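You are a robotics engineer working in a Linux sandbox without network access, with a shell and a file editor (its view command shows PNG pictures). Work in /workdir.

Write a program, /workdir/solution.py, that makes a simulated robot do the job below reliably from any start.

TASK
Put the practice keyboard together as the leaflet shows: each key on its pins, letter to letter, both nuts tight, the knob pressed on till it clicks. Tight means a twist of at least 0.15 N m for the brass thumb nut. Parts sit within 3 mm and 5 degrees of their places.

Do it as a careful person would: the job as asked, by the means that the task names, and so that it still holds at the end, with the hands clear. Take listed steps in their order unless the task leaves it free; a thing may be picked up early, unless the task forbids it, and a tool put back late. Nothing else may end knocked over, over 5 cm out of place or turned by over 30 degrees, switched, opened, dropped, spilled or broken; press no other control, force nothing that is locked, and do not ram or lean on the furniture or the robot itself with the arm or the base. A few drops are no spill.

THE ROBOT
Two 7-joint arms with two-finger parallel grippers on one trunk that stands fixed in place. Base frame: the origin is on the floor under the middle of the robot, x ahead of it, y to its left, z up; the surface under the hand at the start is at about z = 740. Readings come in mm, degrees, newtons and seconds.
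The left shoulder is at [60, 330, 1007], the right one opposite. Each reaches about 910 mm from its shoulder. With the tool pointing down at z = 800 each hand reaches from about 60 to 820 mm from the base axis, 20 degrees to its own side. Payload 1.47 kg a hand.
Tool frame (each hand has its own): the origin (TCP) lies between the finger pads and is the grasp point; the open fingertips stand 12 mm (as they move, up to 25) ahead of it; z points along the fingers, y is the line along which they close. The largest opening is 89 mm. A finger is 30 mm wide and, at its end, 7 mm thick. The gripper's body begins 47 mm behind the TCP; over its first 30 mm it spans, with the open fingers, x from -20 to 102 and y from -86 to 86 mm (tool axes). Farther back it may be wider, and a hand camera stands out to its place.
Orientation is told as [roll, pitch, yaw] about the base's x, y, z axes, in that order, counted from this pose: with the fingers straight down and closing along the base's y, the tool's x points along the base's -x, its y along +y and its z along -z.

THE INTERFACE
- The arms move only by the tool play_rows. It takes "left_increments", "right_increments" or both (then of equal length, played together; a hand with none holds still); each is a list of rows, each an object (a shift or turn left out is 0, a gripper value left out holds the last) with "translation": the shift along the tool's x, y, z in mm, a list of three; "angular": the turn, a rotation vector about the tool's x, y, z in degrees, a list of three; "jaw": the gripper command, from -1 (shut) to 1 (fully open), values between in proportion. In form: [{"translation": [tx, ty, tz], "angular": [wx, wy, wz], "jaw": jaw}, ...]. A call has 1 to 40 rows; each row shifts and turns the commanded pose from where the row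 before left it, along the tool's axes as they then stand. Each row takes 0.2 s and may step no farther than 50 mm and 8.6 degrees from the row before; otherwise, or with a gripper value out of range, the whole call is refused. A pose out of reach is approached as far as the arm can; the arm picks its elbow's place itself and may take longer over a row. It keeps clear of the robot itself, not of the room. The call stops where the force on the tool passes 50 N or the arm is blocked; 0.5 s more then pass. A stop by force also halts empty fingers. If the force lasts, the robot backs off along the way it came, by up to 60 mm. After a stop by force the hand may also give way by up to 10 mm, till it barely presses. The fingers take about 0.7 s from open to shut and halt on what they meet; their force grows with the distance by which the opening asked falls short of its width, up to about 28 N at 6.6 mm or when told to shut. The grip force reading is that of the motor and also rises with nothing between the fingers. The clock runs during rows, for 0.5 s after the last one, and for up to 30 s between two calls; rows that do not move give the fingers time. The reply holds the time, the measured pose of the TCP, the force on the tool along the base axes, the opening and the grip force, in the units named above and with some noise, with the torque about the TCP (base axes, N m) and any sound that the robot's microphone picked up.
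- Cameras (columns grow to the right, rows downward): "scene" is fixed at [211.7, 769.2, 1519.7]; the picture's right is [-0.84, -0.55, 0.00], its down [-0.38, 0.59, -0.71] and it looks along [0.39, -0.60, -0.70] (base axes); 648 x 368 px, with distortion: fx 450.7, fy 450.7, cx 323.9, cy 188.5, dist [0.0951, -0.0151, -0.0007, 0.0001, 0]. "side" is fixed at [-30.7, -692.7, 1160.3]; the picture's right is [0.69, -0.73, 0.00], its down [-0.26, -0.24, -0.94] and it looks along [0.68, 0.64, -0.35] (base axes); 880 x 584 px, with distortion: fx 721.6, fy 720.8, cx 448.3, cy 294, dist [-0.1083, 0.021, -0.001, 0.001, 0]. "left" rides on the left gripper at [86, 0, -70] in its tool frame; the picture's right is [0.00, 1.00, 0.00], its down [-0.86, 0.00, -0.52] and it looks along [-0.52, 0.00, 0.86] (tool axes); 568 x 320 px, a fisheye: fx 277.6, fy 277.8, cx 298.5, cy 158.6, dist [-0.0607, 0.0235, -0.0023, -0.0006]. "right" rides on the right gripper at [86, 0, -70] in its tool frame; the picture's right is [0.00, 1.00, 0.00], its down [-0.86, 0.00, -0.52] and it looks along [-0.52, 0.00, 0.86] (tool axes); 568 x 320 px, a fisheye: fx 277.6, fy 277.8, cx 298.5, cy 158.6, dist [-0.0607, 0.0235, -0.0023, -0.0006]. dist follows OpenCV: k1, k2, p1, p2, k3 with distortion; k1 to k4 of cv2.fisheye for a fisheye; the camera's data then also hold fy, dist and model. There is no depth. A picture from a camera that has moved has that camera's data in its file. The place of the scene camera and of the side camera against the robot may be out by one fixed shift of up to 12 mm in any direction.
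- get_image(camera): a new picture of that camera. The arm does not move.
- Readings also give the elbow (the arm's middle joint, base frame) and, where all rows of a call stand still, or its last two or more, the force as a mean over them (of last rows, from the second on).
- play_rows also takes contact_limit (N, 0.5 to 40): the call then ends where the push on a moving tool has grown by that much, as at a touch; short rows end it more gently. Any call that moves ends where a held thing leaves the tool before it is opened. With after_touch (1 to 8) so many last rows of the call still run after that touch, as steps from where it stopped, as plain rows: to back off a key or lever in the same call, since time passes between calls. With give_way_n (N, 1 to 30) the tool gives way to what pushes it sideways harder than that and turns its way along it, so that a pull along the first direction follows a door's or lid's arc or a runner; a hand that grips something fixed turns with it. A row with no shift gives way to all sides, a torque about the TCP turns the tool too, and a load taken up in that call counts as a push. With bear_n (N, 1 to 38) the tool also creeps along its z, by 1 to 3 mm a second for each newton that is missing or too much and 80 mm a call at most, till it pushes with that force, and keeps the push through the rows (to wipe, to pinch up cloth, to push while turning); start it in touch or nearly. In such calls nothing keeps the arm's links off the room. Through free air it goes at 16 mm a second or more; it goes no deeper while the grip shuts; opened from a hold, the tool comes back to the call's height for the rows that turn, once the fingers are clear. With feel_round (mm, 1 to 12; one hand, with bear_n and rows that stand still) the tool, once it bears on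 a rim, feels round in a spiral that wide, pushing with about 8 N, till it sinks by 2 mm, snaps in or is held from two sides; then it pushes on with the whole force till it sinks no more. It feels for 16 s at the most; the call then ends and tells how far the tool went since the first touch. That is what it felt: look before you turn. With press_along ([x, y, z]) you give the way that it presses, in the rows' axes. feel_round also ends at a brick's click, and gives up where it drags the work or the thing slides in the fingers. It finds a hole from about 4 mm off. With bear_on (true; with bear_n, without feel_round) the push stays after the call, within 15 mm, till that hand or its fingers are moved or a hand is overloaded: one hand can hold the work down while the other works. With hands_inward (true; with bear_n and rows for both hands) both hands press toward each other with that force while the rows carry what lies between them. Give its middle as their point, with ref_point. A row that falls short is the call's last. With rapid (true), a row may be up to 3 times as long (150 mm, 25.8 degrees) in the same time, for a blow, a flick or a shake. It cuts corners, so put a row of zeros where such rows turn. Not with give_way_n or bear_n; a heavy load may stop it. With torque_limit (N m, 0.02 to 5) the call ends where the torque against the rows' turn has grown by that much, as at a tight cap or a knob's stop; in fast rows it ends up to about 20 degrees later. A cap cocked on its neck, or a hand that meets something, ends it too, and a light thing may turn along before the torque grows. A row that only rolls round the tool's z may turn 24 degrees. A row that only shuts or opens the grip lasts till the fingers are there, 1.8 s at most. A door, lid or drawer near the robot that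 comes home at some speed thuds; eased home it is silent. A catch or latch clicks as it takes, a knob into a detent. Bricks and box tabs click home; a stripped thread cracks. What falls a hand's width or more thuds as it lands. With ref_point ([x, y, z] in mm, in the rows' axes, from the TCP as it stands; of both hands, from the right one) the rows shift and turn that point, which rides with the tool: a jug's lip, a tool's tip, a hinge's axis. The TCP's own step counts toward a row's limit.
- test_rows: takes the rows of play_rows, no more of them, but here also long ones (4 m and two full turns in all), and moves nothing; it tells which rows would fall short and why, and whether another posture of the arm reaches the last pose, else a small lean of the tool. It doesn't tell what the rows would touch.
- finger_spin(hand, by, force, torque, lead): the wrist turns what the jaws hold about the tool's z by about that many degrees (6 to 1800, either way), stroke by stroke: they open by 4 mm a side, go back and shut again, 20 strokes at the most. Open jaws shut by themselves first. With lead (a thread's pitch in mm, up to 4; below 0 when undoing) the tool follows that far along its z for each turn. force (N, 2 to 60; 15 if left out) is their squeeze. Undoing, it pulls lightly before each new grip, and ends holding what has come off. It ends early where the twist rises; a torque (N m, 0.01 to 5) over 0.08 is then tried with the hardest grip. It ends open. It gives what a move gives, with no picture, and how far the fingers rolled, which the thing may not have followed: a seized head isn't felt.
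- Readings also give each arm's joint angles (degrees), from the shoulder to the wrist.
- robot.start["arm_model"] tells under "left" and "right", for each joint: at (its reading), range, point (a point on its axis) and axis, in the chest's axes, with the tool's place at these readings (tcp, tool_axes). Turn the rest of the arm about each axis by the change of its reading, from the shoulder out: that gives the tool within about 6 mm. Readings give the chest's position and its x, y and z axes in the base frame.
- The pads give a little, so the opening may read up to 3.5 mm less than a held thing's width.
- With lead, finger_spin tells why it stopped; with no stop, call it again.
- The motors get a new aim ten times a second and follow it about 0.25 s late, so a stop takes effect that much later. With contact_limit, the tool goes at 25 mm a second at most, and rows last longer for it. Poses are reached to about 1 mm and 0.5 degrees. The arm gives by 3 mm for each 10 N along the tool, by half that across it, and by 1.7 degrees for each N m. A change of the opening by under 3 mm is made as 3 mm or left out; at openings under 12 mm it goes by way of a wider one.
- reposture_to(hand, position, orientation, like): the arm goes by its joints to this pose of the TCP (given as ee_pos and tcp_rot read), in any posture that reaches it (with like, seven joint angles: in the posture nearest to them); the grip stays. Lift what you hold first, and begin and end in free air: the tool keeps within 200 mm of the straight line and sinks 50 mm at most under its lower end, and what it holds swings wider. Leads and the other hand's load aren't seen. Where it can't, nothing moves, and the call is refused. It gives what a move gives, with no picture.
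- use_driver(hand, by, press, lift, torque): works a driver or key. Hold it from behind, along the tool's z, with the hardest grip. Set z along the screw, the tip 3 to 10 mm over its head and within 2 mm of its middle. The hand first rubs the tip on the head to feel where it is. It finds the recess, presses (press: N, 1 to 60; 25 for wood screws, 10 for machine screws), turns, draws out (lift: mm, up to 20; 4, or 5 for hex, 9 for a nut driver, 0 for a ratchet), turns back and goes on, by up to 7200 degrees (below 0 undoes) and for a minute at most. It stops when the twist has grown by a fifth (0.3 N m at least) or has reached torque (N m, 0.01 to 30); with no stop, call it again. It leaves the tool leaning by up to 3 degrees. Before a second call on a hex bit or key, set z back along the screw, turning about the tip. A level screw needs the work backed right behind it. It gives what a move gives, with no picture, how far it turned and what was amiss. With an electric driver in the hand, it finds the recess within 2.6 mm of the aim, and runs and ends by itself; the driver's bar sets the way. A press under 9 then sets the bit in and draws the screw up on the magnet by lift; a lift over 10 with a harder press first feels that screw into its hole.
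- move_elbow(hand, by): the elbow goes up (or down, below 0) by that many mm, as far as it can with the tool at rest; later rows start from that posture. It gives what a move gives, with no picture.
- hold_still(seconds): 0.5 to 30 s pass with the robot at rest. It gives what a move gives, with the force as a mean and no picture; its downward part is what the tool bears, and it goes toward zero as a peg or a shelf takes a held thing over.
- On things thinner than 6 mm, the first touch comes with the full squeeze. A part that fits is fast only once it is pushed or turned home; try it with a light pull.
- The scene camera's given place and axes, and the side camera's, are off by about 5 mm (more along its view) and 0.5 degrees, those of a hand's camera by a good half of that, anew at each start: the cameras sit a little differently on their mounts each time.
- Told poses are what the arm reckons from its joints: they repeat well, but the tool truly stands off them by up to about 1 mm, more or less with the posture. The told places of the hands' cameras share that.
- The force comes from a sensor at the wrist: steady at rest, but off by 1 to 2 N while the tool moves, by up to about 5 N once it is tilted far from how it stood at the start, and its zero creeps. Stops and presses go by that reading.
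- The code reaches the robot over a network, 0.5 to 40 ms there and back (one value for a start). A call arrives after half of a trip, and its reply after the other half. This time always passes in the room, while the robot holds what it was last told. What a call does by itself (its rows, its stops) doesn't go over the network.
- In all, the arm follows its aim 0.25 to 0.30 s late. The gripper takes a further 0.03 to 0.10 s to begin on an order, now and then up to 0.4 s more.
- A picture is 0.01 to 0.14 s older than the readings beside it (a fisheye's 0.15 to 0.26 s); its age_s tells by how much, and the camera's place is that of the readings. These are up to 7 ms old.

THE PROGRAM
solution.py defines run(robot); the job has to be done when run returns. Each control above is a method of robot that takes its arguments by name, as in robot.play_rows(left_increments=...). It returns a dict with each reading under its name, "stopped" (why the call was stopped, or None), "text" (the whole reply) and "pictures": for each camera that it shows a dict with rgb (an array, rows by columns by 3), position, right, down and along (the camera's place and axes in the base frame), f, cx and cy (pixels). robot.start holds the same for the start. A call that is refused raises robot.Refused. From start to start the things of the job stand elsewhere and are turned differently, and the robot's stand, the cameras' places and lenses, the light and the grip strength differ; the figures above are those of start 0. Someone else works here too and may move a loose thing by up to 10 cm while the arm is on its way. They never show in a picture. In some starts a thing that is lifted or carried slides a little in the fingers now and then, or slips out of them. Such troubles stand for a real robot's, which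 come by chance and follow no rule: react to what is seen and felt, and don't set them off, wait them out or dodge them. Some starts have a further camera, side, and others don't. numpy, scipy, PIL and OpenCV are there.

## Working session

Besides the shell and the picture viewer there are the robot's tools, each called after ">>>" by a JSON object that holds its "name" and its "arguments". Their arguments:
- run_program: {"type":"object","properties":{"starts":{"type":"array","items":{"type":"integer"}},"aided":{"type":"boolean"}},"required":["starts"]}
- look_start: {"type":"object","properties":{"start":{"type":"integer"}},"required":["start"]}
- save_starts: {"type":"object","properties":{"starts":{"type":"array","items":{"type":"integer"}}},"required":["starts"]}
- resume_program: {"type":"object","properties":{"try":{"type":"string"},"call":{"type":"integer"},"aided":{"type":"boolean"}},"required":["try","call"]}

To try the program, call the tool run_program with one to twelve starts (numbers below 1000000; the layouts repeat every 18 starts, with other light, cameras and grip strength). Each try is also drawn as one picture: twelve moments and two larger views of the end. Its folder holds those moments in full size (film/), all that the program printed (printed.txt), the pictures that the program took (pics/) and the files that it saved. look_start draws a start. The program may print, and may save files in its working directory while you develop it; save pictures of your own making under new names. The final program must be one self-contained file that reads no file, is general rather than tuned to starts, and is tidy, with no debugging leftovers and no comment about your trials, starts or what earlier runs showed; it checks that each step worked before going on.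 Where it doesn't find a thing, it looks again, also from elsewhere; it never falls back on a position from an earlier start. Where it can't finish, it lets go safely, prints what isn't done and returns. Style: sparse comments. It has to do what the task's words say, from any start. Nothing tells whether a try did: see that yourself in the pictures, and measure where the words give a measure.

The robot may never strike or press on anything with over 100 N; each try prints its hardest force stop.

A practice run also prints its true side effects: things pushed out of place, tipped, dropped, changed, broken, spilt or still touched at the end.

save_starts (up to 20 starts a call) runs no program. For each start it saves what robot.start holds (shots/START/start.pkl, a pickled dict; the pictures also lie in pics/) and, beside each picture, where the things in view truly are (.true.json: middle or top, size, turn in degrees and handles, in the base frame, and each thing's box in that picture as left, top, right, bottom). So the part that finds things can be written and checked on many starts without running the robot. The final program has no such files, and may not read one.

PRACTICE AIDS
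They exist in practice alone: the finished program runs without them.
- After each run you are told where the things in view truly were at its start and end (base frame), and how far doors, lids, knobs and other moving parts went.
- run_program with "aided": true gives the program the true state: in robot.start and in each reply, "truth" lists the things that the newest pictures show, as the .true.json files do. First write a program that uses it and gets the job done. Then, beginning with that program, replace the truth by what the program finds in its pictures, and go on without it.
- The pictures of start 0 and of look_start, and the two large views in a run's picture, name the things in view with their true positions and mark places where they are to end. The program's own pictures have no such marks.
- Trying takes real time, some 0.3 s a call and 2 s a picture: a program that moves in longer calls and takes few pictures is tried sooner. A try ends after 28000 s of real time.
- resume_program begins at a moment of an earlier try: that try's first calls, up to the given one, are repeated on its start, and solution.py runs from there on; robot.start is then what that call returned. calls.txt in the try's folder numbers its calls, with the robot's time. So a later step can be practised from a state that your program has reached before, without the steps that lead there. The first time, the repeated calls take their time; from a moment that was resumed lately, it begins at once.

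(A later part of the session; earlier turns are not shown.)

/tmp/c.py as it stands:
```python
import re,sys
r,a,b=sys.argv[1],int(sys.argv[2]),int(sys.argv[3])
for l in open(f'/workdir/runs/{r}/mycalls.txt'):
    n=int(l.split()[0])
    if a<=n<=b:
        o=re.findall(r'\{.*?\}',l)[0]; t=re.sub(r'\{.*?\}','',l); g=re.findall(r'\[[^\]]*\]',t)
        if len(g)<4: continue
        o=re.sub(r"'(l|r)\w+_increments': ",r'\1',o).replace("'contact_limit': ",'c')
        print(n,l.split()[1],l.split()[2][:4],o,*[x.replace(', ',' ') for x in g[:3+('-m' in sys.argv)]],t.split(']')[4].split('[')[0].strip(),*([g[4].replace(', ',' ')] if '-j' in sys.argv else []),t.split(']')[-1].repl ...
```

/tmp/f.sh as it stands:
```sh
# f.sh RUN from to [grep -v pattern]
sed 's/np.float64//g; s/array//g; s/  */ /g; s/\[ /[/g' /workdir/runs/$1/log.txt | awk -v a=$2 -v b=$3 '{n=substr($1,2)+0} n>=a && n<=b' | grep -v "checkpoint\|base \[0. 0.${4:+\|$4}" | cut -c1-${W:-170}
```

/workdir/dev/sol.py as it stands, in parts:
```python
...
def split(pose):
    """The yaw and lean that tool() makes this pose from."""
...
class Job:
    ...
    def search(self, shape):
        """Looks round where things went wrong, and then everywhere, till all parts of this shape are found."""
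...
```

View /workdir/runs/019_start2/film.png

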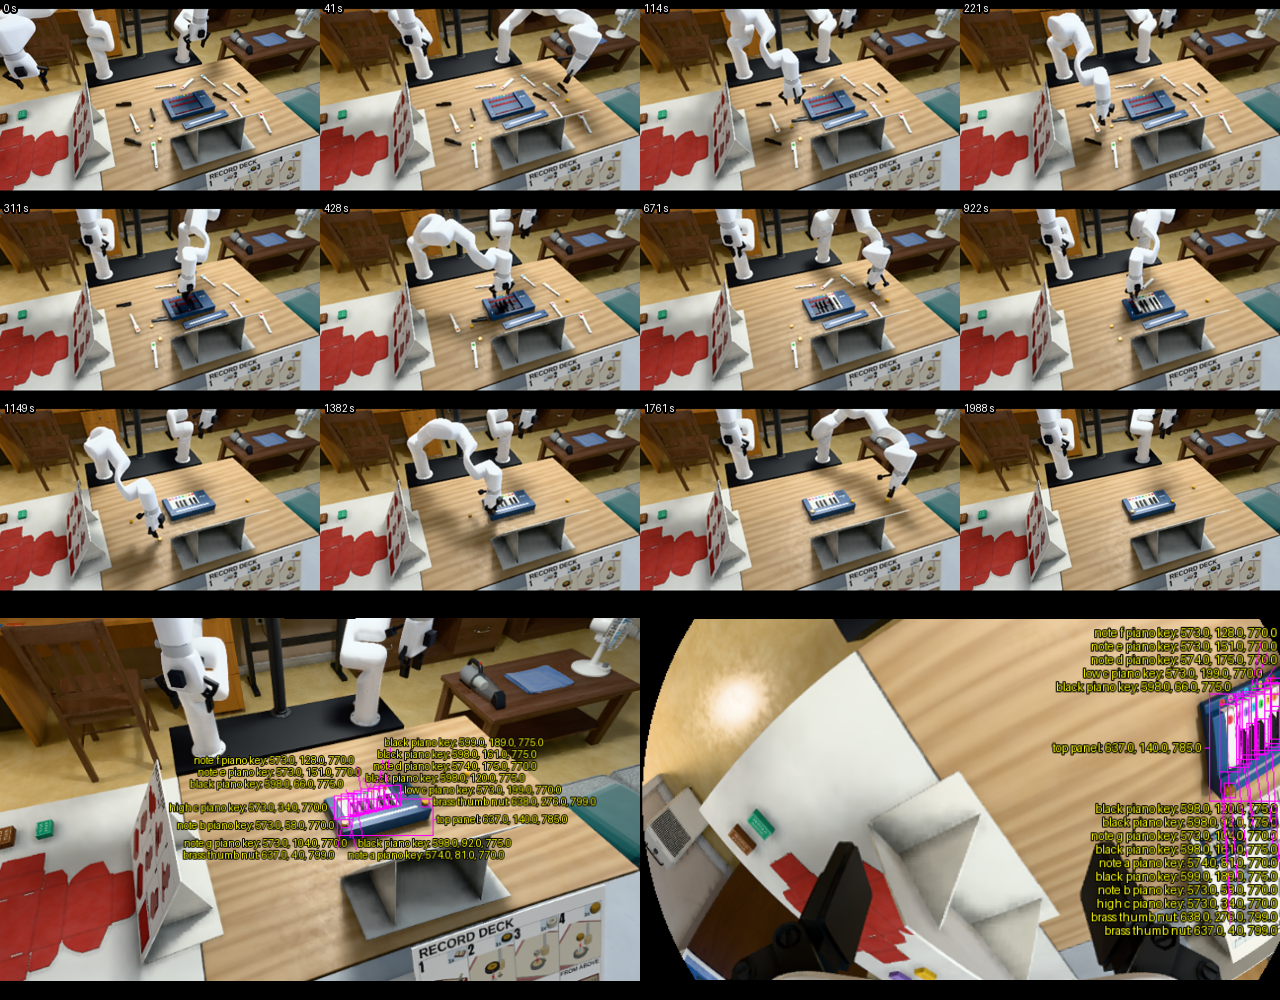

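```bash
cd /workdir; W=200 sh /tmp/f.sh 019_start1 743 860 'view\|base '; python3 /tmp/c.py 019_start1 794 830 150 -j
```

```text
[743 1311] TROUBLE provoked [422.8 -203.5 875.5]
[752 1322] elbow 46 [49.9 -523. 1234. ] [-25.3 -422. 1277.1] -126.4 -147.4 [0.38 0.4 0.24 0.1 0.1 -0. ] None
[757 1326] guesses nut/180[462. -157.]0.80
[757 1326] parts 3 knob[351. 260.]1.00 nut180[462. -157.]0.80 nut180[545. -76.]0.74 
[757 1326] plan nut 180 [461.68 -157.42 747.95] right 2 39.7
[760 1336] take nut 180 180 0.7 0 [-0.25 -0.16 -0.02 0. 0. -0.05]
[763 1341] gripped 0.0 24.0 [-0.21 -0.09 -0.64 0.14 0.2 -0.04]
[766 1349] laid 3.276302808908441 24.0
[768 1351] plan nut 180 [545.23 -75.54 747.96] right 1107 39.7
[768 1351] drag nut right 46 [545.23 -75.54 780.5 ] [-0. -36. 0.]
[771 1362] dragged [1.07 -34.26 0. ] [0.4 2.1 4.4 0. -0.06 0.01]
[781 1378] guesses nut/180[547. -111.]0.81 nut/90[438. -158.]0.61 nut/90[350. 256.]0.73 nut/90[350. 256.]0.73
[781 1378] parts 3 knob[351. 260.]1.00 nut180[547. -111.]0.81 nut90[438. -158.]0.61 
[781 1378] plan nut 180 [546.77 -111.19 747.88] right 5 39.7
[784 1387] take nut 180 180 0.73 0 [0.36 -1.05 0.04 -0. 0. -0.18]
[787 1392] gripped 0.0 23.2 [-0.75 0.18 -0.51 0.01 -0.1 -0.17]
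[790 1399] elbow 31 [239.1 -166.9 1181.1] [258.9 -239.8 1208.9] -6.2 7.1 [0.05 0.1 -0.36 0.07 -0. 0.36] None
[791 1401] laid 3.0697825586442864 23.2
[793 1403] TROUBLE no nut was found [541. -168.5 806.2]
[804 1422] parts 3 knob[351. 260.]1.00 nut90[511. -175.]0.65 nut90[437. -158.]0.63 
[804 1422] plan nut 90 [510.99 -174.96 751.63] right 2 39.50070699574555
[807 1429] take nut 90 90 0.54 0 [2.25 -0.17 -0.01 -0. 0. -0.03]
[810 1435] gripped 0.0 23.2 [0.4 -0.49 0.27 0.04 0. 0.14]
[813 1442] TROUBLE the right arm fell short [518.6 -168.5 783.7]
[818 1451] TROUBLE a place was out of the right arm's reach [518.2 -168.9 804.1]
[823 1460] TROUBLE a place was out of the right arm's reach [517.6 -169.5 824.5]
[827 1467] TROUBLE a place was out of the right arm's reach [518.3 -169.9 845.2]
[831 1475] elbow 24 [301. -170.1 1078.1] [306.7 -185.1 1089. ] 123.1 130.0 [0.51 -0. -0.8 0. 0.1 0. ] None
[832 1477] laid 5.205476833023677 23.2
[843 1492] parts 3 knob[351. 260.]1.00 nut[509. -237.]0.82 nut90[437. -158.]0.63 
[843 1492] plan nut 0 [508.57 -237.45 749.13] right 8 39.7
[846 1496] take nut 0 0 0.74 0.51 [0.09 0.05 -0.11 0. -0. 0.11]
[849 1500] gripped 0.0 24.0 [0.02 -0.18 0.13 -0.1 0.2 -0.2 ]
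[852 1505] TROUBLE a place was out of the right arm's reach [508.7 -238.3 793.2]
[856 1513] elbow 13 [314.1 -186.8 1068.1] [324. -211. 1076.9] 2.9 15.5 [-0.1 0.1 -0.3 0. 0. -0. ] None
[857 1516] laid 3.0265644986039484 24.0
[860 1521] real 2645.9301590919495 cpu 185.579577205
795 1406.8 play {r11, c8} [541.7 -168.3 860.1] [0.0 -25.2 -179.8] [-0.5 0.4 0.5] 37.6 0.0 [-137.4 -39.1 143.4 86.1 25.1 88.3 0.5] 
796 1413.5 play {r30} [525.8 -168.0 937.1] [-0.1 6.2 -0.1] [-0.5 0.3 0.4] 88.4 0.1 [-133.2 -12.0 149.2 107.9 8.4 67.9 -167.2] 
799 1416.4 play {r6} [384.5 -168.2 937.6] [0.1 5.8 -0.2] [-0.5 0.3 0.2] 88.4 0.0 [-122.5 17.1 149.5 136.2 -6.3 63.8 -148.2] 
802 1420.5 play {r12} [450.3 -123.2 937.4] [0.1 6.0 -59.9] [-0.5 0.4 0.4] 88.4 0.1 [-119.2 3.8 145.0 125.6 4.5 58.0 -96.6] 
805 1428.4 play {r26} [453.2 -176.3 807.7] [-0.2 50.0 -178.6] [-0.2 0.1 0.4] 59.6 0.1 [-124.9 -2.4 151.0 152.6 -139.4 27.8 160.2] 
808 1430.9 play {r2} [467.0 -175.9 793.3] [-0.2 50.0 -178.6] [-0.4 0.1 0.5] 39.6 0.0 [-125.0 -8.2 151.0 149.2 -143.5 27.5 166.3] 
809 1433.5 play {r10, c4} [496.7 -174.8 769.6] [-0.2 50.0 -178.6] [-0.7 0.0 0.3] 39.6 0.1 [-127.1 -17.6 152.4 142.3 -149.7 26.8 175.2] 
810 1434.6 play {r1} [496.7 -174.7 769.7] [-0.2 50.0 -178.6] [-0.6 0.3 0.4] 23.2 27.5 [-127.1 -17.6 152.4 142.3 -149.7 26.9 175.3] 
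811 1435.6 play {r2} [496.7 -175.2 781.1] [-0.2 49.9 -178.5] [-0.4 -0.5 -0.5] 23.2 27.6 [-126.3 -15.3 151.0 142.8 -148.4 25.5 172.6] 
812 1440.5 play {r15} [518.5 -168.4 783.5] [-0.1 -20.7 -179.8] [-0.4 0.1 0.1] 23.2 27.7 [-148.2 -77.8 127.5 45.5 -127.7 -94.7 175.7] 
815 1445.5 play {r11, c6} [516.8 -169.4 804.3] [-0.2 -20.7 -179.9] [-0.4 0.4 -0.4] 23.2 27.6 [-147.4 -75.3 126.9 47.5 -128.5 -95.8 175.0] 
816 1446.8 play {r4} [518.8 -168.9 804.4] [-0.4 -20.8 -154.5] [-0.5 0.1 0.0] 23.2 27.9 [-149.0 -75.9 137.1 38.7 -143.8 -95.0 160.0] 
817 1449.5 play {r8} [517.5 -169.2 799.0] [-0.9 -21.9 -164.6] [-0.5 0.3 0.1] 23.2 27.9 [-156.3 -76.7 155.5 32.4 -156.1 -95.6 175.2] right hand out of reach, approached as far as the arm can: row 4 (row 4: joint 6, 7 at its end (1 is at the shoulder); short by 3.0 mm and 5.0 degree
818 1450.7 play {r3} [518.2 -168.9 804.1] [0.1 -20.4 -155.3] [-0.4 0.3 0.0] 23.2 28.4 [-152.6 -72.4 154.1 39.6 -159.1 -91.5 166.4] 
820 1454.5 play {r11, c6} [518.9 -168.7 825.7] [0.1 -20.4 -155.4] [-0.1 0.4 0.0] 23.2 28.3 [-149.9 -72.2 143.0 39.7 -150.0 -95.0 162.7] 
821 1455.9 play {r4} [518.2 -169.4 825.5] [0.3 -20.4 -130.4] [-0.4 0.2 -0.4] 23.2 27.7 [-141.2 -69.4 134.7 49.2 -150.7 -89.1 137.3] 
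822 1459.0 play {r6} [539.0 -185.7 809.0] [0.3 -22.6 -125.1] [-0.5 0.1 -0.3] 23.2 27.5 [-152.6 -79.4 149.4 25.4 -164.0 -95.9 140.3] right hand out of reach, approached as far as the arm can: row 3 (row 3: joint 6 at its end (1 is at the shoulder); short by 11.0 mm and 2.0 degrees)
823 1460.1 play {r2} [517.6 -169.5 824.5] [0.1 -20.2 -130.4] [-0.3 0.2 0.1] 23.2 27.6 [-145.4 -66.2 148.9 49.1 -162.8 -86.7 143.1] 
825 1463.9 play {r11, c6} [517.9 -170.5 845.9] [0.1 -20.2 -130.4] [-0.5 0.3 -0.2] 23.2 28.3 [-142.1 -66.8 137.3 49.0 -153.8 -90.3 138.1] 
826 1465.9 play {r7} [526.9 -168.6 840.7] [0.0 -20.9 -132.1] [-0.4 0.3 0.0] 23.2 28.0 [-148.9 -72.2 146.6 34.9 -159.6 -95.3 145.0] right hand out of reach, approached as far as the arm can: row 2 (row 2: joint 6 at its end (1 is at the shoulder); short by 17.0 mm and 3.0 degrees)
827 1466.7 play {r1} [518.3 -169.9 845.2] [-0.2 -19.7 -130.4] [-0.3 0.2 -0.1] 23.2 28.2 [-144.9 -64.9 146.2 48.7 -160.8 -88.8 141.7] 
829 1470.5 play {r11, c6} [517.8 -169.6 866.2] [-0.1 -19.8 -130.5] [-0.4 0.0 -0.1] 23.2 27.6 [-143.2 -64.8 139.5 47.7 -156.0 -92.0 139.0] 
830 1473.8 play {r6} [512.6 -228.1 783.6] [0.2 -25.4 -120.2] [-0.3 0.5 0.0] 23.2 27.9 [-138.8 -69.2 132.7 62.3 -154.6 -79.2 123.1] 
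```

```bash
cd /workdir; W=200 sh /tmp/f.sh 019_start10 751 850 'view\|base '; python3 /tmp/c.py 019_start10 826 843 150 -j
```

```text
[751 1375] TROUBLE provoked [627.8 -117.1 875.3]
[757 1385] elbow 19 [251.9 -189.9 1185.8] [260. -226.1 1202.1] -175.4 -167.7 [-0.25 0.6 -0.43 -0. -0.1 0. ] None
[765 1394] guesses nut/90[752. -38.]0.78 nut/90[890. -155.]0.81 nut/90[890. -155.]0.81 nut/90[890. -155.]0.81
[765 1394] parts 3 nut[892. -156.]0.93 knob[539. 349.]0.82 nut90[752. -38.]0.78 
[765 1394] plan nut 0 [892.33 -155.56 749.18] right 1030 39.7
[765 1394] fetch nut right 64 [-10.28 -2.75 31.62] (-165.00000000000003, ([9.32, -34.77])) [698. -144. 740.] 0
[767 1406] elbow 30 [316. -204.1 1092.8] [323.1 -234.9 1109. ] -34.8 -25.6 [0.08 -0.1 -0.07 -0. -0. 0. ] None
[769 1407] take nut 0 0 0.83 0.83 [1.09 -1.85 -0.07 -0. 0. 0. ]
[772 1411] gripped 0.0 24.0 [-0.62 -0.59 0.33 0.17 -0.1 -0.37]
[775 1416] elbow 29 [231.9 -166. 1185.9] [254.2 -212. 1200.1] -67.1 -61.5 [-0.65 0.05 0.52 -0.04 -0.2 -0.08] None
[776 1419] laid 2.849379518562277 24.0
[778 1420] plan nut 0 [698. -144. 749.2] right 4 39.7
[781 1428] take nut 0 0 0.72 0.45 [-0.74 0.7 -0.18 -0. -0. 0.66]
[784 1432] gripped 0.0 24.0 [0.14 -0.11 -0.18 0. 0.3 -0.04]
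[789 1438] DROP nut 79 [696.5 -143.3 876. ]
[791 1440] TROUBLE provoked [698.3 -142.9 875.6]
[804 1454] parts 3 nut[697. -141.]0.83 knob[539. 349.]0.82 nut90[753. -38.]0.53 
[804 1454] plan nut 0 [697.29 -141.12 748.86] right 204 39.7
[804 1454] fetch nut left 43 [-5.21 5.21 31.53] (135.0, ([-16.97, -16.97])) [626. -120. 740.] -60
[806 1463] elbow 33 [-61. -489.9 1227. ] [-96.1 -374.1 1256.1] -126.5 -146.0 [-0.33 -0.62 -0.6 0.1 0.1 -0. ] None
[809 1469] take nut 0 0 0.82 0.95 [0.37 -0.19 -0.16 -0. -0. 0.01]
[812 1473] gripped 0.0 24.0 [-0.74 -0.5 1.56 -0.12 -0.3 0.04]
[815 1479] elbow 14 [326.8 234.1 1098.1] [317. 218. 1107.] -72.4 -77.7 [-0.17 0.02 0.14 0. 0. 0. ] None
[816 1481] laid 2.4846243122594363 24.0
[818 1484] plan nut 0 [626. -120. 749.2] right 23 39.7
[822 1493] take nut 0 0 0.96 0.52 [0.01 0.81 -0.03 -0. 0. -0.27]
[825 1497] gripped 0.0 24.0 [0.08 0.11 -0.23 -0.2 -0.1 -0.17]
[829 1504] DROP nut 62 [626.1 -119.4 875.9]
[831 1508] TROUBLE provoked [626.3 -119.8 875.4]
[837 1515] elbow 206 [319.1 -184.8 983. ] [319. -183.9 982.8] -175.3 -175.3 [0. -0.1 0. -0.11 0. 0.1 ] None
[841 1519] TROUBLE a place was out of the right arm's reach [645.1 -119.9 937.3]
[846 1525] elbow 204 [318.2 -184.1 984.1] [318.2 -184.1 984.1] -175.7 -175.7 [0.02 0.1 -0.2 -0.11 0. 0.1 ] None
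[850 1528] TROUBLE a place was out of the right arm's reach [644.9 -119.6 937.1]
826 1498.2 play {r2} [626.7 -119.5 781.0] [0.2 -0.1 -45.1] [-0.4 1.1 -0.8] 24.0 28.7 [-136.6 -42.6 151.6 93.3 24.7 50.2 -129.5] stops so far: 1
827 1499.2 play {r2} [626.1 -119.6 875.6] [0.1 -0.1 -45.1] [-0.1 0.9 -1.5] 24.0 27.5 [-134.8 -34.5 148.3 89.9 19.8 61.2 -126.6] stops so far: 1
828 1503.1 play {r8} [626.1 -119.5 876.0] [62.0 0.0 -45.5] [-1.4 -0.1 -0.3] 24.0 27.0 [-90.5 -97.5 90.9 133.4 158.1 90.5 -175.2] stops so far: 1
830 1505.5 play {r1} [626.1 -119.4 875.5] [62.0 0.0 -45.5] [-1.4 -0.1 0.2] 66.0 0.0 [-90.5 -97.5 91.0 133.3 158.1 90.5 -175.2] heard: thud | stops so far: 1
831 1507.7 play {r8} [626.3 -119.8 875.4] [-0.2 0.1 -45.2] [-0.1 1.0 -0.1] 66.4 0.0 [-114.8 -96.1 65.6 84.6 99.0 113.6 -151.0] stops so far: 1
834 1510.8 play {r1} [626.4 -119.6 875.2] [0.0 0.1 -45.1] [-0.1 0.9 -0.3] 76.0 0.0 [-114.7 -96.2 65.7 84.8 99.1 113.5 -151.1] stops so far: 1
835 1511.6 play {r1, c8} [626.3 -119.6 876.2] [0.0 0.1 -45.1] [-0.1 1.0 -0.4] 76.4 0.1 [-114.7 -96.0 65.6 84.7 99.0 113.6 -151.1] stops so far: 1
836 1514.1 play {r9} [644.8 -118.7 937.1] [-0.5 5.9 0.1] [-0.1 1.1 -0.6] 88.8 0.0 [-147.1 -104.2 20.2 66.7 150.2 143.6 -175.3] stops so far: 1
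837 1515.0 move {'hand': 'right', 'by': 205.79932892725546} [644.8 -118.8 937.1] [-0.4 5.9 0.0] [0.0 1.0 -0.6] 88.8 0.1 [-147.1 -104.2 20.3 66.8 150.2 143.6 -175.3] right hand out of reach, approached as far as the arm can: row 1 | stops so far: 1
840 1517.5 play {r6} [572.6 -118.9 938.8] [-0.1 6.1 0.0] [0.2 1.1 -0.6] 88.8 0.0 [-144.7 -115.8 14.6 90.6 152.7 157.2 -175.5] right hand out of reach, approached as far as the arm can: row 4 (row 4: joint 2, 7 at its end (1 is at the shoulder); short by 33.0 mm and 0.0 degre
841 1518.7 play {r3} [645.1 -119.9 937.3] [-0.2 6.0 -0.4] [0.2 1.0 -0.4] 88.8 0.1 [-148.8 -104.8 18.0 67.1 154.1 144.4 -173.1] stops so far: 1
843 1520.6 play {r1, c8} [645.1 -119.6 938.5] [-0.1 5.9 -0.4] [0.1 1.1 -0.4] 88.8 0.0 [-148.8 -104.7 18.0 67.2 154.0 144.4 -173.2] stops so far: 1
```

```bash
cat > /tmp/post.py <<'E'
import re,sys,glob,numpy as np
for pat in sys.argv[1:]:
  for f in sorted(glob.glob(f'/workdir/runs/{pat}/mycalls.txt')):
    odd={}; lo=999; hi5=0; hi6=0; prev={}
    for l in open(f):
        m=re.search(r"'(left|right)",l)
        t=re.sub(r'\{.*?\}','',l); g=re.findall(r'\[[^\]]*\]',t)
        if not m or len(g)<6: continue
        try: j=eval(g[4]); assert len(j)==7
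        except: continue
        h=m.group(1); o=abs(j[4])>85 or j[5]<10
        if o!=odd.get(h,False): print(' ',f.split('/')[3],l.split()[0],h,'ODD' if o else 'ok ',g[0],g[1],g[4].replace(', ',' '), '<-',prev.get(h) if o else '')
        odd[h]=o; lo=min(lo,j[5]); hi5=max(hi5,abs(j[4])); hi6=max(hi6,j[5]); prev[h]=g[0]+g[1]
    print(f.split('/')[3],'min j6',lo,'max j6',hi6,'max |j5|',hi5)
E
python3 /tmp/post.py '017_*' '016_*' | cut -c1-200
```

```text
  017_start54 465 right ODD [450.1, -53.6, 789.6] [0.1, 31.5, -150.0] [69.2 19.4 -39.4 149.0 -31.0 -18.6 37.2] <- [873.8, -251.1, 784.3][0.0, 31.8, -178.6]
  017_start54 469 right ok  [319.7, -340.4, 1090.4] [0.0, 0.0, -28.1] [84.3 -72.3 -36.3 127.3 -38.6 115.4 -99.0] <- 
017_start54 min j6 -22.0 max j6 115.4 max |j5| 76.2
017_start55 min j6 23.0 max j6 99.3 max |j5| 64.0
017_start56 min j6 22.2 max j6 106.6 max |j5| 72.0
017_start57 min j6 25.6 max j6 96.5 max |j5| 47.8
017_start58 min j6 24.5 max j6 99.2 max |j5| 70.7
017_start59 min j6 22.4 max j6 99.4 max |j5| 67.2
017_start60 min j6 16.0 max j6 100.1 max |j5| 84.7
017_start61 min j6 17.9 max j6 99.5 max |j5| 55.8
017_start62 min j6 18.1 max j6 99.3 max |j5| 52.5
017_start63 min j6 23.7 max j6 101.4 max |j5| 54.3
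  017_start64 470 right ODD [572.7, 15.3, 828.8] [-0.7, 35.8, -166.2] [-97.4 -38.9 137.1 117.1 58.4 4.6 -17.7] <- [626.7, -48.0, 885.1][-0.1, -0.2, -0.3]
  017_start64 471 right ok  [848.8, -172.0, 820.6] [-0.1, 35.7, -164.9] [-149.4 -63.9 148.1 64.0 55.2 27.9 -34.2] <- 
  017_start64 479 right ODD [570.2, -128.5, 787.1] [0.2, 36.4, -134.6] [-128.5 -26.5 149.6 125.3 102.7 23.7 -113.6] <- [882.7, -160.8, 783.2][-0.2, 36.2, -164.4]
  017_start64 483 right ok  [318.7, -341.9, 1089.2] [0.1, 0.0, -27.9] [-136.1 50.9 153.3 131.4 -20.5 95.8 -128.0] <- 
017_start64 min j6 4.6 max j6 104.5 max |j5| 106.4
017_start68 min j6 29.1 max j6 95.9 max |j5| 37.1
  016_start36 124 right ODD [449.3, -52.3, 787.6] [0.0, 31.9, -150.2] [-136.0 -16.5 176.5 150.5 15.1 -18.9 -4.6] <- [875.6, -250.8, 783.4][-0.1, 32.0, 179.8]
  016_start36 128 right ok  [318.7, -338.8, 1090.3] [0.0, -0.1, -28.2] [-11.2 -42.9 5.8 132.4 3.9 90.3 -158.7] <- 
016_start36 min j6 -21.5 max j6 100.1 max |j5| 72.5
016_start39 min j6 31.7 max j6 99.1 max |j5| 38.9
016_start41 min j6 23.0 max j6 97.1 max |j5| 34.6
016_start53 min j6 15.0 max j6 105.1 max |j5| 51.2
```

```bash
python3 /tmp/post.py '019_*' | sed 's/, / /g; s/019_start//' | cut -c1-170
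```

```text
  1 59 right ODD [641.2 -342.7 885.9] [76.2 0.1 -73.2] [-59.1 53.0 48.7 137.9 -27.5 -54.0 -122.7] <- [641.3 -342.6 885.1][-0.2 0.1 -73.1]
  1 62 right ok  [641.2 -342.7 886.5] [0.1 -0.1 -73.1] [-30.9 30.2 36.1 96.0 -20.0 60.3 -95.4] <- 
  1 338 right ODD [395.9 -121.5 880.3] [64.3 -0.2 -29.7] [96.7 -62.8 -95.6 174.5 0.1 -27.0 -169.3] <- [396.3 -122.0 880.4][-0.1 0.0 -29.9]
  1 341 right ok  [395.9 -122.0 880.3] [0.1 0.0 -30.1] [57.7 -7.9 -25.8 140.2 -4.7 47.0 -114.5] <- 
  1 482 left ODD [507.6 393.6 880.0] [78.6 0.3 -159.5] [-172.1 -40.9 126.8 120.4 85.7 115.1 -65.3] <- [507.4 393.4 880.3][0.0 -0.1 -159.8]
  1 485 left ok  [508.2 394.1 880.8] [0.0 0.1 -159.8] [-108.4 -54.1 85.8 123.7 57.3 73.9 -28.6] <- 
  1 686 left ODD [506.7 -125.7 877.5] [-67.1 0.3 1.3] [-84.1 -109.2 86.2 119.6 175.3 113.3 -175.4] <- [506.7 -124.9 875.8][0.1 -0.2 0.8]
  1 696 left ok  [318.2 340.6 1088.2] [-0.4 -0.1 28.1] [-20.6 -44.2 11.1 132.9 8.1 90.5 -164.4] <- 
  1 714 right ODD [507.8 -126.3 875.8] [60.5 0.1 -30.4] [-82.7 -110.4 91.5 153.0 166.3 118.9 -175.4] <- [507.2 -126.9 875.5][-0.1 0.1 -30.3]
  1 723 right ok  [526.0 -125.8 937.5] [-0.1 6.0 -0.1] [-102.0 -26.4 114.8 103.3 26.4 73.2 -175.4] <- 
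  1 740 right ODD [422.7 -203.9 875.2] [60.8 0.1 -30.0] [-104.6 62.3 76.9 167.3 -43.5 -1.0 -142.1] <- [422.6 -204.3 875.6][-0.1 0.2 -30.2]
  1 743 right ok  [422.8 -203.5 875.5] [0.1 0.0 -30.4] [-95.6 19.7 115.8 141.8 -23.5 49.4 -112.2] <- 
  1 758 right ODD [405.6 -156.9 808.3] [-0.7 49.8 179.8] [-111.8 3.9 146.1 159.7 -126.5 33.9 153.8] <- [367.5 -159.1 937.8][0.1 6.1 -59.7]
  1 765 right ok  [452.9 -168.3 785.6] [-0.3 -24.9 179.8] [-134.5 -28.4 150.5 113.8 22.4 67.6 2.9] <- 
  1 782 right ODD [498.2 -139.6 807.4] [0.1 49.9 -150.2] [-107.1 -14.8 132.6 142.3 157.3 24.9 -152.9] <- [489.6 -31.2 936.0][-0.4 5.9 -60.0]
  1 789 right ok  [524.5 -168.4 784.8] [0.0 -25.1 -179.9] [-128.9 -46.8 134.9 93.7 35.2 81.0 -6.2] <- 
  1 805 right ODD [453.2 -176.3 807.7] [-0.2 50.0 -178.6] [-124.9 -2.4 151.0 152.6 -139.4 27.8 160.2] <- [450.3 -123.2 937.4][0.1 6.0 -59.9]
1 min j6 -95.9 max j6 122.6 max |j5| 175.3
  10 86 right ODD [421.0 -32.3 885.6] [-75.8 -0.2 106.2] [-47.1 -72.3 112.0 161.9 19.6 -43.5 160.7] <- [420.2 -32.0 885.5][-0.1 -0.1 106.2]
  10 89 right ok  [420.5 -32.5 885.9] [-0.4 0.3 106.7] [-17.3 9.8 58.5 124.8 -11.4 50.3 121.5] <- 
  10 413 left ODD [401.0 44.8 903.7] [90.2 -0.1 -179.9] [-124.2 -24.7 130.4 145.1 104.9 104.7 -68.3] <- [459.8 200.1 899.3][-0.1 -0.2 -179.9]
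  10 414 right ODD [460.1 -37.7 902.0] [-90.1 0.2 -180.0] [-139.1 -28.3 144.4 133.5 104.5 101.2 -64.7] <- [320.1 -340.1 1089.3][-0.1 0.1 -28.0]
  10 420 left ok  [327.9 331.6 1081.7] [0.6 -0.1 34.5] [-111.4 60.2 144.0 129.9 -31.8 103.2 -104.5] <- 
  10 424 right ok  [408.4 37.7 787.3] [0.0 0.1 -120.1] [-90.2 -31.1 134.7 118.5 32.5 43.1 -35.8] <- 
  10 514 left ODD [411.5 171.3 879.8] [-59.4 0.0 73.3] [69.1 -32.4 -52.3 167.9 -149.5 33.8 44.1] <- [411.4 170.8 880.1][0.0 0.0 73.5]
  10 517 left ok  [411.7 170.3 881.4] [0.0 0.0 73.8] [82.5 -16.1 -57.2 141.2 -18.0 49.2 -67.8] <- 
  10 655 left ODD [461.9 38.2 899.8] [90.0 0.3 -179.8] [7.4 23.9 -0.5 132.7 96.7 87.3 -67.1] <- [320.3 339.3 1089.1][-0.1 -0.2 28.1]
  10 664 left ok  [408.9 9.9 786.5] [0.0 0.0 120.0] [46.9 17.6 -4.4 127.7 2.3 34.7 -19.1] <- 
  10 748 right ODD [628.5 -118.3 876.5] [68.2 0.0 -59.7] [-80.9 -96.0 96.4 134.2 165.2 67.5 -170.9] <- [627.4 -117.4 875.3][-0.1 0.3 -59.8]
  10 756 right ok  [645.9 -117.5 936.7] [-0.1 6.1 -0.1] [-135.2 -45.4 135.9 66.0 30.6 85.7 -175.4] <- 
  10 774 right ODD [687.3 -147.5 787.9] [-0.1 35.9 -165.0] [-129.6 -44.2 148.3 104.3 89.0 10.9 -67.1] <- [883.1 -160.3 783.3][0.1 35.9 -164.4]
  10 779 right ok  [697.6 -143.9 828.3] [0.1 -0.2 -14.8] [-145.4 -50.4 151.0 71.1 24.5 64.2 -161.1] <- 
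  10 828 right ODD [626.1 -119.5 876.0] [62.0 0.0 -45.5] [-90.5 -97.5 90.9 133.4 158.1 90.5 -175.2] <- [626.1 -119.6 875.6][0.1 -0.1 -45.1]
10 min j6 -43.5 max j6 157.2 max |j5| 165.2
  11 61 right ODD [459.4 -228.0 886.3] [62.5 -0.2 -67.4] [48.6 19.5 -47.4 170.8 -25.0 -71.9 -77.7] <- [459.5 -228.8 885.5][-0.3 -0.1 -67.6]
  11 64 right ok  [460.1 -229.1 886.0] [-0.1 -0.1 -67.8] [26.2 -4.5 -11.9 136.2 -1.3 48.3 -97.0] <- 
  11 177 left ODD [349.8 113.6 788.2] [0.1 32.1 150.3] [114.5 20.2 -82.2 171.4 -30.6 -31.3 40.3] <- [692.7 -173.4 783.5][0.1 32.1 162.4]
11 min j6 -95.5 max j6 99.9 max |j5| 173.7
  2 87 right ODD [433.9 -245.6 885.3] [67.3 -0.1 -103.5] [3.6 -19.8 27.0 167.3 -121.3 41.0 67.7] <- [433.0 -245.4 886.0][0.0 -0.1 -103.8]
  2 90 right ok  [433.2 -246.6 885.0] [0.4 -0.1 -103.8] [29.6 -10.7 -16.7 142.5 -4.5 47.5 -60.0] <- 
  2 466 left ODD [359.9 110.0 881.1] [42.2 0.2 -97.3] [-4.9 -36.1 50.5 171.9 -27.2 -1.8 158.2] <- [359.4 109.7 881.1][0.1 0.2 -97.5]
  2 467 left ok  [359.7 108.9 881.2] [0.1 -0.1 -97.7] [28.7 -11.7 7.7 144.6 2.1 46.9 117.1] <- 
  2 684 right ODD [627.0 -72.0 876.2] [59.9 -0.1 -44.6] [-36.7 49.5 61.3 130.8 -1.0 -27.3 -140.2] <- [625.8 -72.1 875.8][0.0 -0.1 -44.3]
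  2 687 right ok  [626.4 -72.7 876.4] [0.1 0.0 -44.2] [13.3 35.0 14.7 84.5 -9.4 61.6 -105.9] <- 
  2 701 right ODD [535.3 -229.5 807.8] [0.3 49.8 165.1] [29.0 12.0 -11.7 140.1 -123.1 27.5 150.5] <- [570.4 -27.0 937.0][-0.1 5.7 -60.0]
  2 708 right ok  [526.0 -215.8 785.0] [0.2 -24.9 -179.9] [0.2 35.4 13.6 98.6 -2.8 71.2 14.4] <- 
  2 738 right ODD [454.4 -216.2 808.3] [0.1 49.9 -176.9] [98.2 64.4 -77.3 166.5 -25.9 -57.8 78.9] <- [610.9 -102.0 806.4][-0.1 -25.1 -150.0]
  2 746 right ok  [520.3 -192.1 784.9] [-0.3 -25.0 179.8] [31.2 36.5 -20.8 98.3 18.2 73.2 2.5] <- 
  2 775 right ODD [527.6 -148.9 808.8] [-0.5 50.0 -150.2] [-7.9 27.6 23.1 152.0 -9.0 -45.3 -12.7] <- [623.7 5.2 884.2][0.0 0.0 0.0]
  2 782 right ok  [589.7 -113.0 783.9] [0.2 -25.0 -150.1] [7.7 57.9 28.1 63.3 -24.1 89.5 5.0] <- 
2 min j6 -57.8 max j6 101.7 max |j5| 131.1
  3 59 right ODD [732.9 -309.7 887.4] [59.8 0.1 -47.3] [-60.7 57.7 67.4 110.9 18.6 5.5 -175.6] <- [734.0 -312.4 885.2][0.2 0.1 -47.4]
  3 60 right ok  [734.2 -313.9 885.0] [-0.2 -0.3 -47.4] [-10.1 48.2 20.3 62.2 -16.1 72.1 -123.7] <- 
  3 334 right ODD [401.2 -44.5 900.0] [-90.2 0.0 -179.8] [-13.7 18.5 20.8 143.9 93.7 82.1 -72.0] <- [459.8 -200.4 899.4][0.1 0.0 -180.0]
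  3 341 right ok  [320.3 -338.9 1089.9] [-0.1 -0.2 -28.2] [8.4 -42.7 -6.3 132.2 -4.5 90.2 -148.0] <- 
  3 728 right ODD [620.8 -207.5 875.4] [54.9 -0.2 -43.4] [-64.8 49.9 70.9 136.2 -5.1 -9.6 -148.6] <- [619.6 -208.5 874.3][-0.1 0.1 -43.2]
  3 731 right ok  [621.2 -208.4 875.1] [0.0 0.2 -43.2] [-18.3 30.0 36.4 98.4 -20.2 58.5 -111.6] <- 
  3 767 right ODD [650.2 -120.5 875.9] [54.5 -0.2 -29.8] [-49.6 53.9 68.0 121.7 0.9 2.6 -158.3] <- [649.9 -120.4 876.0][0.0 -0.3 -29.7]
  3 770 right ok  [650.2 -120.4 876.3] [0.2 -0.3 -29.5] [-1.7 38.4 29.2 82.9 -19.9 63.6 -119.6] <- 
  3 809 right ODD [569.0 -229.3 808.9] [0.2 50.1 166.4] [23.4 16.1 -8.3 133.9 -125.4 25.4 149.6] <- [627.4 -45.3 884.7][0.2 -0.1 -0.4]
  3 816 right ok  [574.2 -215.6 785.9] [0.1 -25.0 -180.0] [-4.8 45.3 21.0 83.3 -9.3 78.4 17.4] <- 
  3 820 right ODD [496.5 -215.8 808.4] [0.1 50.0 -179.9] [17.0 6.1 0.0 147.0 -148.2 25.2 161.8] <- [590.4 -215.8 805.5][0.1 -24.9 180.0]
  3 827 right ok  [542.7 -118.9 783.8] [0.2 -25.2 180.0] [-7.4 49.6 37.8 84.7 -17.9 77.9 33.0] <- 
  3 884 left ODD [425.5 468.8 807.5] [-0.1 50.2 -134.8] [-29.2 -2.4 16.1 158.6 -129.9 31.6 156.9] <- [431.3 441.8 937.4][0.2 6.0 60.1]
  3 889 left ok  [493.0 478.5 938.7] [0.2 5.9 35.3] [2.3 4.0 -22.4 116.2 3.2 65.8 -166.3] <- 
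  3 903 left ODD [425.6 469.5 807.9] [0.4 50.1 -135.5] [-6.9 -2.6 -7.1 158.8 -132.2 31.5 157.1] <- [465.0 509.1 859.5][0.1 0.1 59.6]
  3 910 left ok  [473.3 416.9 784.2] [0.1 -24.9 -149.9] [-20.0 25.2 5.4 114.6 4.7 64.5 12.5] <- 
  3 914 left ODD [408.7 378.5 808.9] [0.1 50.0 -150.1] [-21.8 -10.3 22.2 165.6 -134.9 28.4 161.9] <- [487.6 425.7 805.4][0.0 -25.0 -149.9]
  3 921 left ok  [470.6 390.4 784.5] [0.2 -25.0 -150.0] [-35.7 25.9 25.0 116.8 -2.7 63.3 21.1] <- 
  3 951 left ODD [423.0 317.3 808.1] [0.1 49.8 -165.0] [55.2 -13.3 -51.7 165.8 -140.4 34.8 150.2] <- [404.1 338.2 937.8][0.0 6.1 60.1]
  3 956 left ok  [497.6 318.6 937.6] [0.0 5.8 15.1] [97.5 -36.7 -83.9 118.8 -34.7 74.8 -136.0] <- 
  3 972 left ODD [423.8 318.6 808.2] [0.1 50.0 -165.7] [-3.0 -7.9 9.8 163.8 -146.4 27.9 164.5] <- [477.3 332.9 859.9][0.1 0.0 29.8]
3 min j6 -82.9 max j6 97.4 max |j5| 174.4
  4 392 right ODD [582.9 -305.6 879.3] [-52.3 0.0 89.5] [36.5 15.5 -34.3 151.7 -3.9 -36.8 102.2] <- [582.9 -305.9 878.8][0.2 0.2 89.5]
  4 395 right ok  [584.3 -304.6 881.5] [-0.4 0.2 89.3] [19.9 16.2 -18.4 112.1 6.1 52.3 89.1] <- 
  4 417 right ODD [402.0 -45.0 904.6] [-89.8 0.1 -180.0] [13.4 16.1 -6.5 144.5 97.2 89.1 -70.5] <- [460.4 -200.0 900.2][0.2 0.0 -180.0]
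  4 424 right ok  [325.9 -332.6 1081.3] [0.0 -0.4 -34.6] [30.8 -45.5 -19.5 133.0 -14.0 90.5 -128.7] <- 
  4 648 right ODD [658.9 -189.8 874.9] [53.8 0.2 -44.8] [-54.4 48.8 66.9 127.7 5.5 -8.2 -153.1] <- [658.2 -190.1 873.4][-0.1 0.5 -44.6]
  4 651 right ok  [660.8 -192.2 875.4] [0.3 -0.3 -44.9] [-5.0 35.0 23.4 86.6 -15.2 61.2 -113.2] <- 
  4 838 left ODD [610.5 584.4 827.1] [-0.3 -20.2 0.3] [-148.1 -60.6 104.3 106.7 85.1 63.1 105.4] <- [556.7 405.9 842.1][10.6 -13.3 -40.8]
  4 839 left ok  [610.7 583.7 828.0] [-0.1 -20.4 0.2] [-172.4 -32.3 143.0 109.8 51.6 34.2 117.1] <- 
  4 858 left ODD [551.7 582.1 807.8] [0.3 49.7 149.9] [-168.3 -46.9 117.8 118.9 101.0 80.6 -133.8] <- [580.1 563.1 807.0][-0.1 24.0 149.7]
  4 864 left ok  [629.1 521.8 937.9] [0.2 5.6 35.2] [-175.3 -36.1 145.4 76.5 20.6 79.1 -175.4] <- 
  4 879 left ODD [548.7 577.9 808.0] [-0.3 49.8 147.9] [-167.5 -47.5 116.7 119.3 100.8 82.2 -135.0] <- [597.7 546.6 860.4][-0.1 -0.2 70.1]
  4 887 left ok  [589.6 545.3 784.9] [0.2 -25.5 150.1] [-152.7 -78.8 102.5 76.4 51.2 87.6 -74.0] <- 
4 min j6 -36.8 max j6 103.8 max |j5| 109.4
  6 60 right ODD [516.3 -147.5 885.3] [56.4 0.0 -90.2] [16.2 -0.7 9.7 143.7 -126.0 26.9 54.4] <- [516.3 -147.5 885.8][-0.2 -0.1 -90.3]
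  6 63 right ok  [515.9 -148.0 885.9] [0.1 0.2 -90.3] [13.7 9.4 8.2 119.7 -1.6 50.9 -66.8] <- 
  6 85 right ODD [448.7 -148.0 885.9] [-51.6 0.0 94.1] [-50.3 -43.8 78.6 166.5 -28.7 -27.9 160.7] <- [447.2 -147.6 885.4][0.1 -0.1 94.2]
  6 88 right ok  [447.9 -147.8 885.8] [-0.1 -0.2 94.2] [9.7 -1.7 15.3 133.2 0.8 48.3 110.3] <- 
  6 330 left ODD [593.7 541.6 879.5] [-64.4 -0.1 153.4] [2.8 18.5 -11.7 125.5 -100.5 46.3 50.7] <- [593.3 541.7 879.5][0.2 0.1 153.3]
  6 333 left ok  [593.2 541.7 880.9] [0.2 -0.2 153.7] [-27.4 24.8 6.6 98.6 -3.3 57.0 -45.8] <- 
  6 402 right ODD [401.7 -45.7 896.4] [-90.3 0.0 -180.0] [8.5 18.1 -1.8 143.9 96.7 88.7 -72.0] <- [460.4 -200.3 900.6][-0.2 0.2 179.9]
  6 403 left ODD [460.6 37.0 902.1] [90.1 -0.4 179.8] [-29.4 29.8 38.6 132.6 87.6 71.6 -66.7] <- [322.9 339.9 1090.7][0.0 0.3 27.7]
  6 409 right ok  [320.4 -339.0 1089.7] [-0.5 0.0 -27.8] [29.7 -45.6 -19.0 131.5 -13.8 92.7 -136.6] <- 
  6 411 left ok  [456.2 56.8 788.2] [0.1 0.1 119.8] [18.2 19.3 16.3 125.8 -8.8 35.9 -19.3] <- 
  6 510 right ODD [363.3 49.3 879.0] [61.1 0.2 -46.9] [-58.4 -41.5 109.9 159.4 -9.3 -55.4 -44.4] <- [362.8 50.3 879.6][0.0 -0.1 -47.2]
  6 513 right ok  [363.0 52.2 880.5] [-0.3 -0.1 -46.7] [0.1 15.8 54.2 119.9 -16.3 52.2 -69.8] <- 
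6 min j6 -55.4 max j6 94.9 max |j5| 126.0
  7 435 right ODD [400.9 -45.1 899.4] [-90.2 -0.1 -179.8] [15.3 17.6 -8.6 144.1 97.3 90.4 -71.3] <- [459.5 -200.3 900.1][0.1 0.2 -179.7]
  7 442 right ok  [326.9 -331.8 1081.3] [-0.5 -0.1 -34.6] [34.4 -45.5 -21.4 132.3 -15.5 91.5 -126.7] <- 
  7 802 right ODD [511.4 -177.1 875.1] [79.3 0.2 -30.9] [-87.3 89.7 63.7 147.8 -60.6 -5.1 -140.9] <- [511.1 -176.7 875.0][0.0 -0.1 -31.1]
  7 805 right ok  [510.6 -177.2 874.7] [0.1 -0.1 -30.9] [-52.0 27.5 76.2 122.1 -33.0 55.5 -106.4] <- 
  7 828 right ODD [508.3 -177.0 875.6] [67.5 -0.1 -30.3] [-84.4 69.9 79.2 154.6 -1.1 -8.1 -176.4] <- [508.2 -177.3 875.2][0.0 0.1 -30.3]
  7 831 right ok  [508.6 -177.4 875.1] [0.1 0.3 -30.4] [-41.6 15.9 62.7 123.4 -17.9 50.7 -117.7] <- 
7 min j6 -8.1 max j6 100.0 max |j5| 97.3
```

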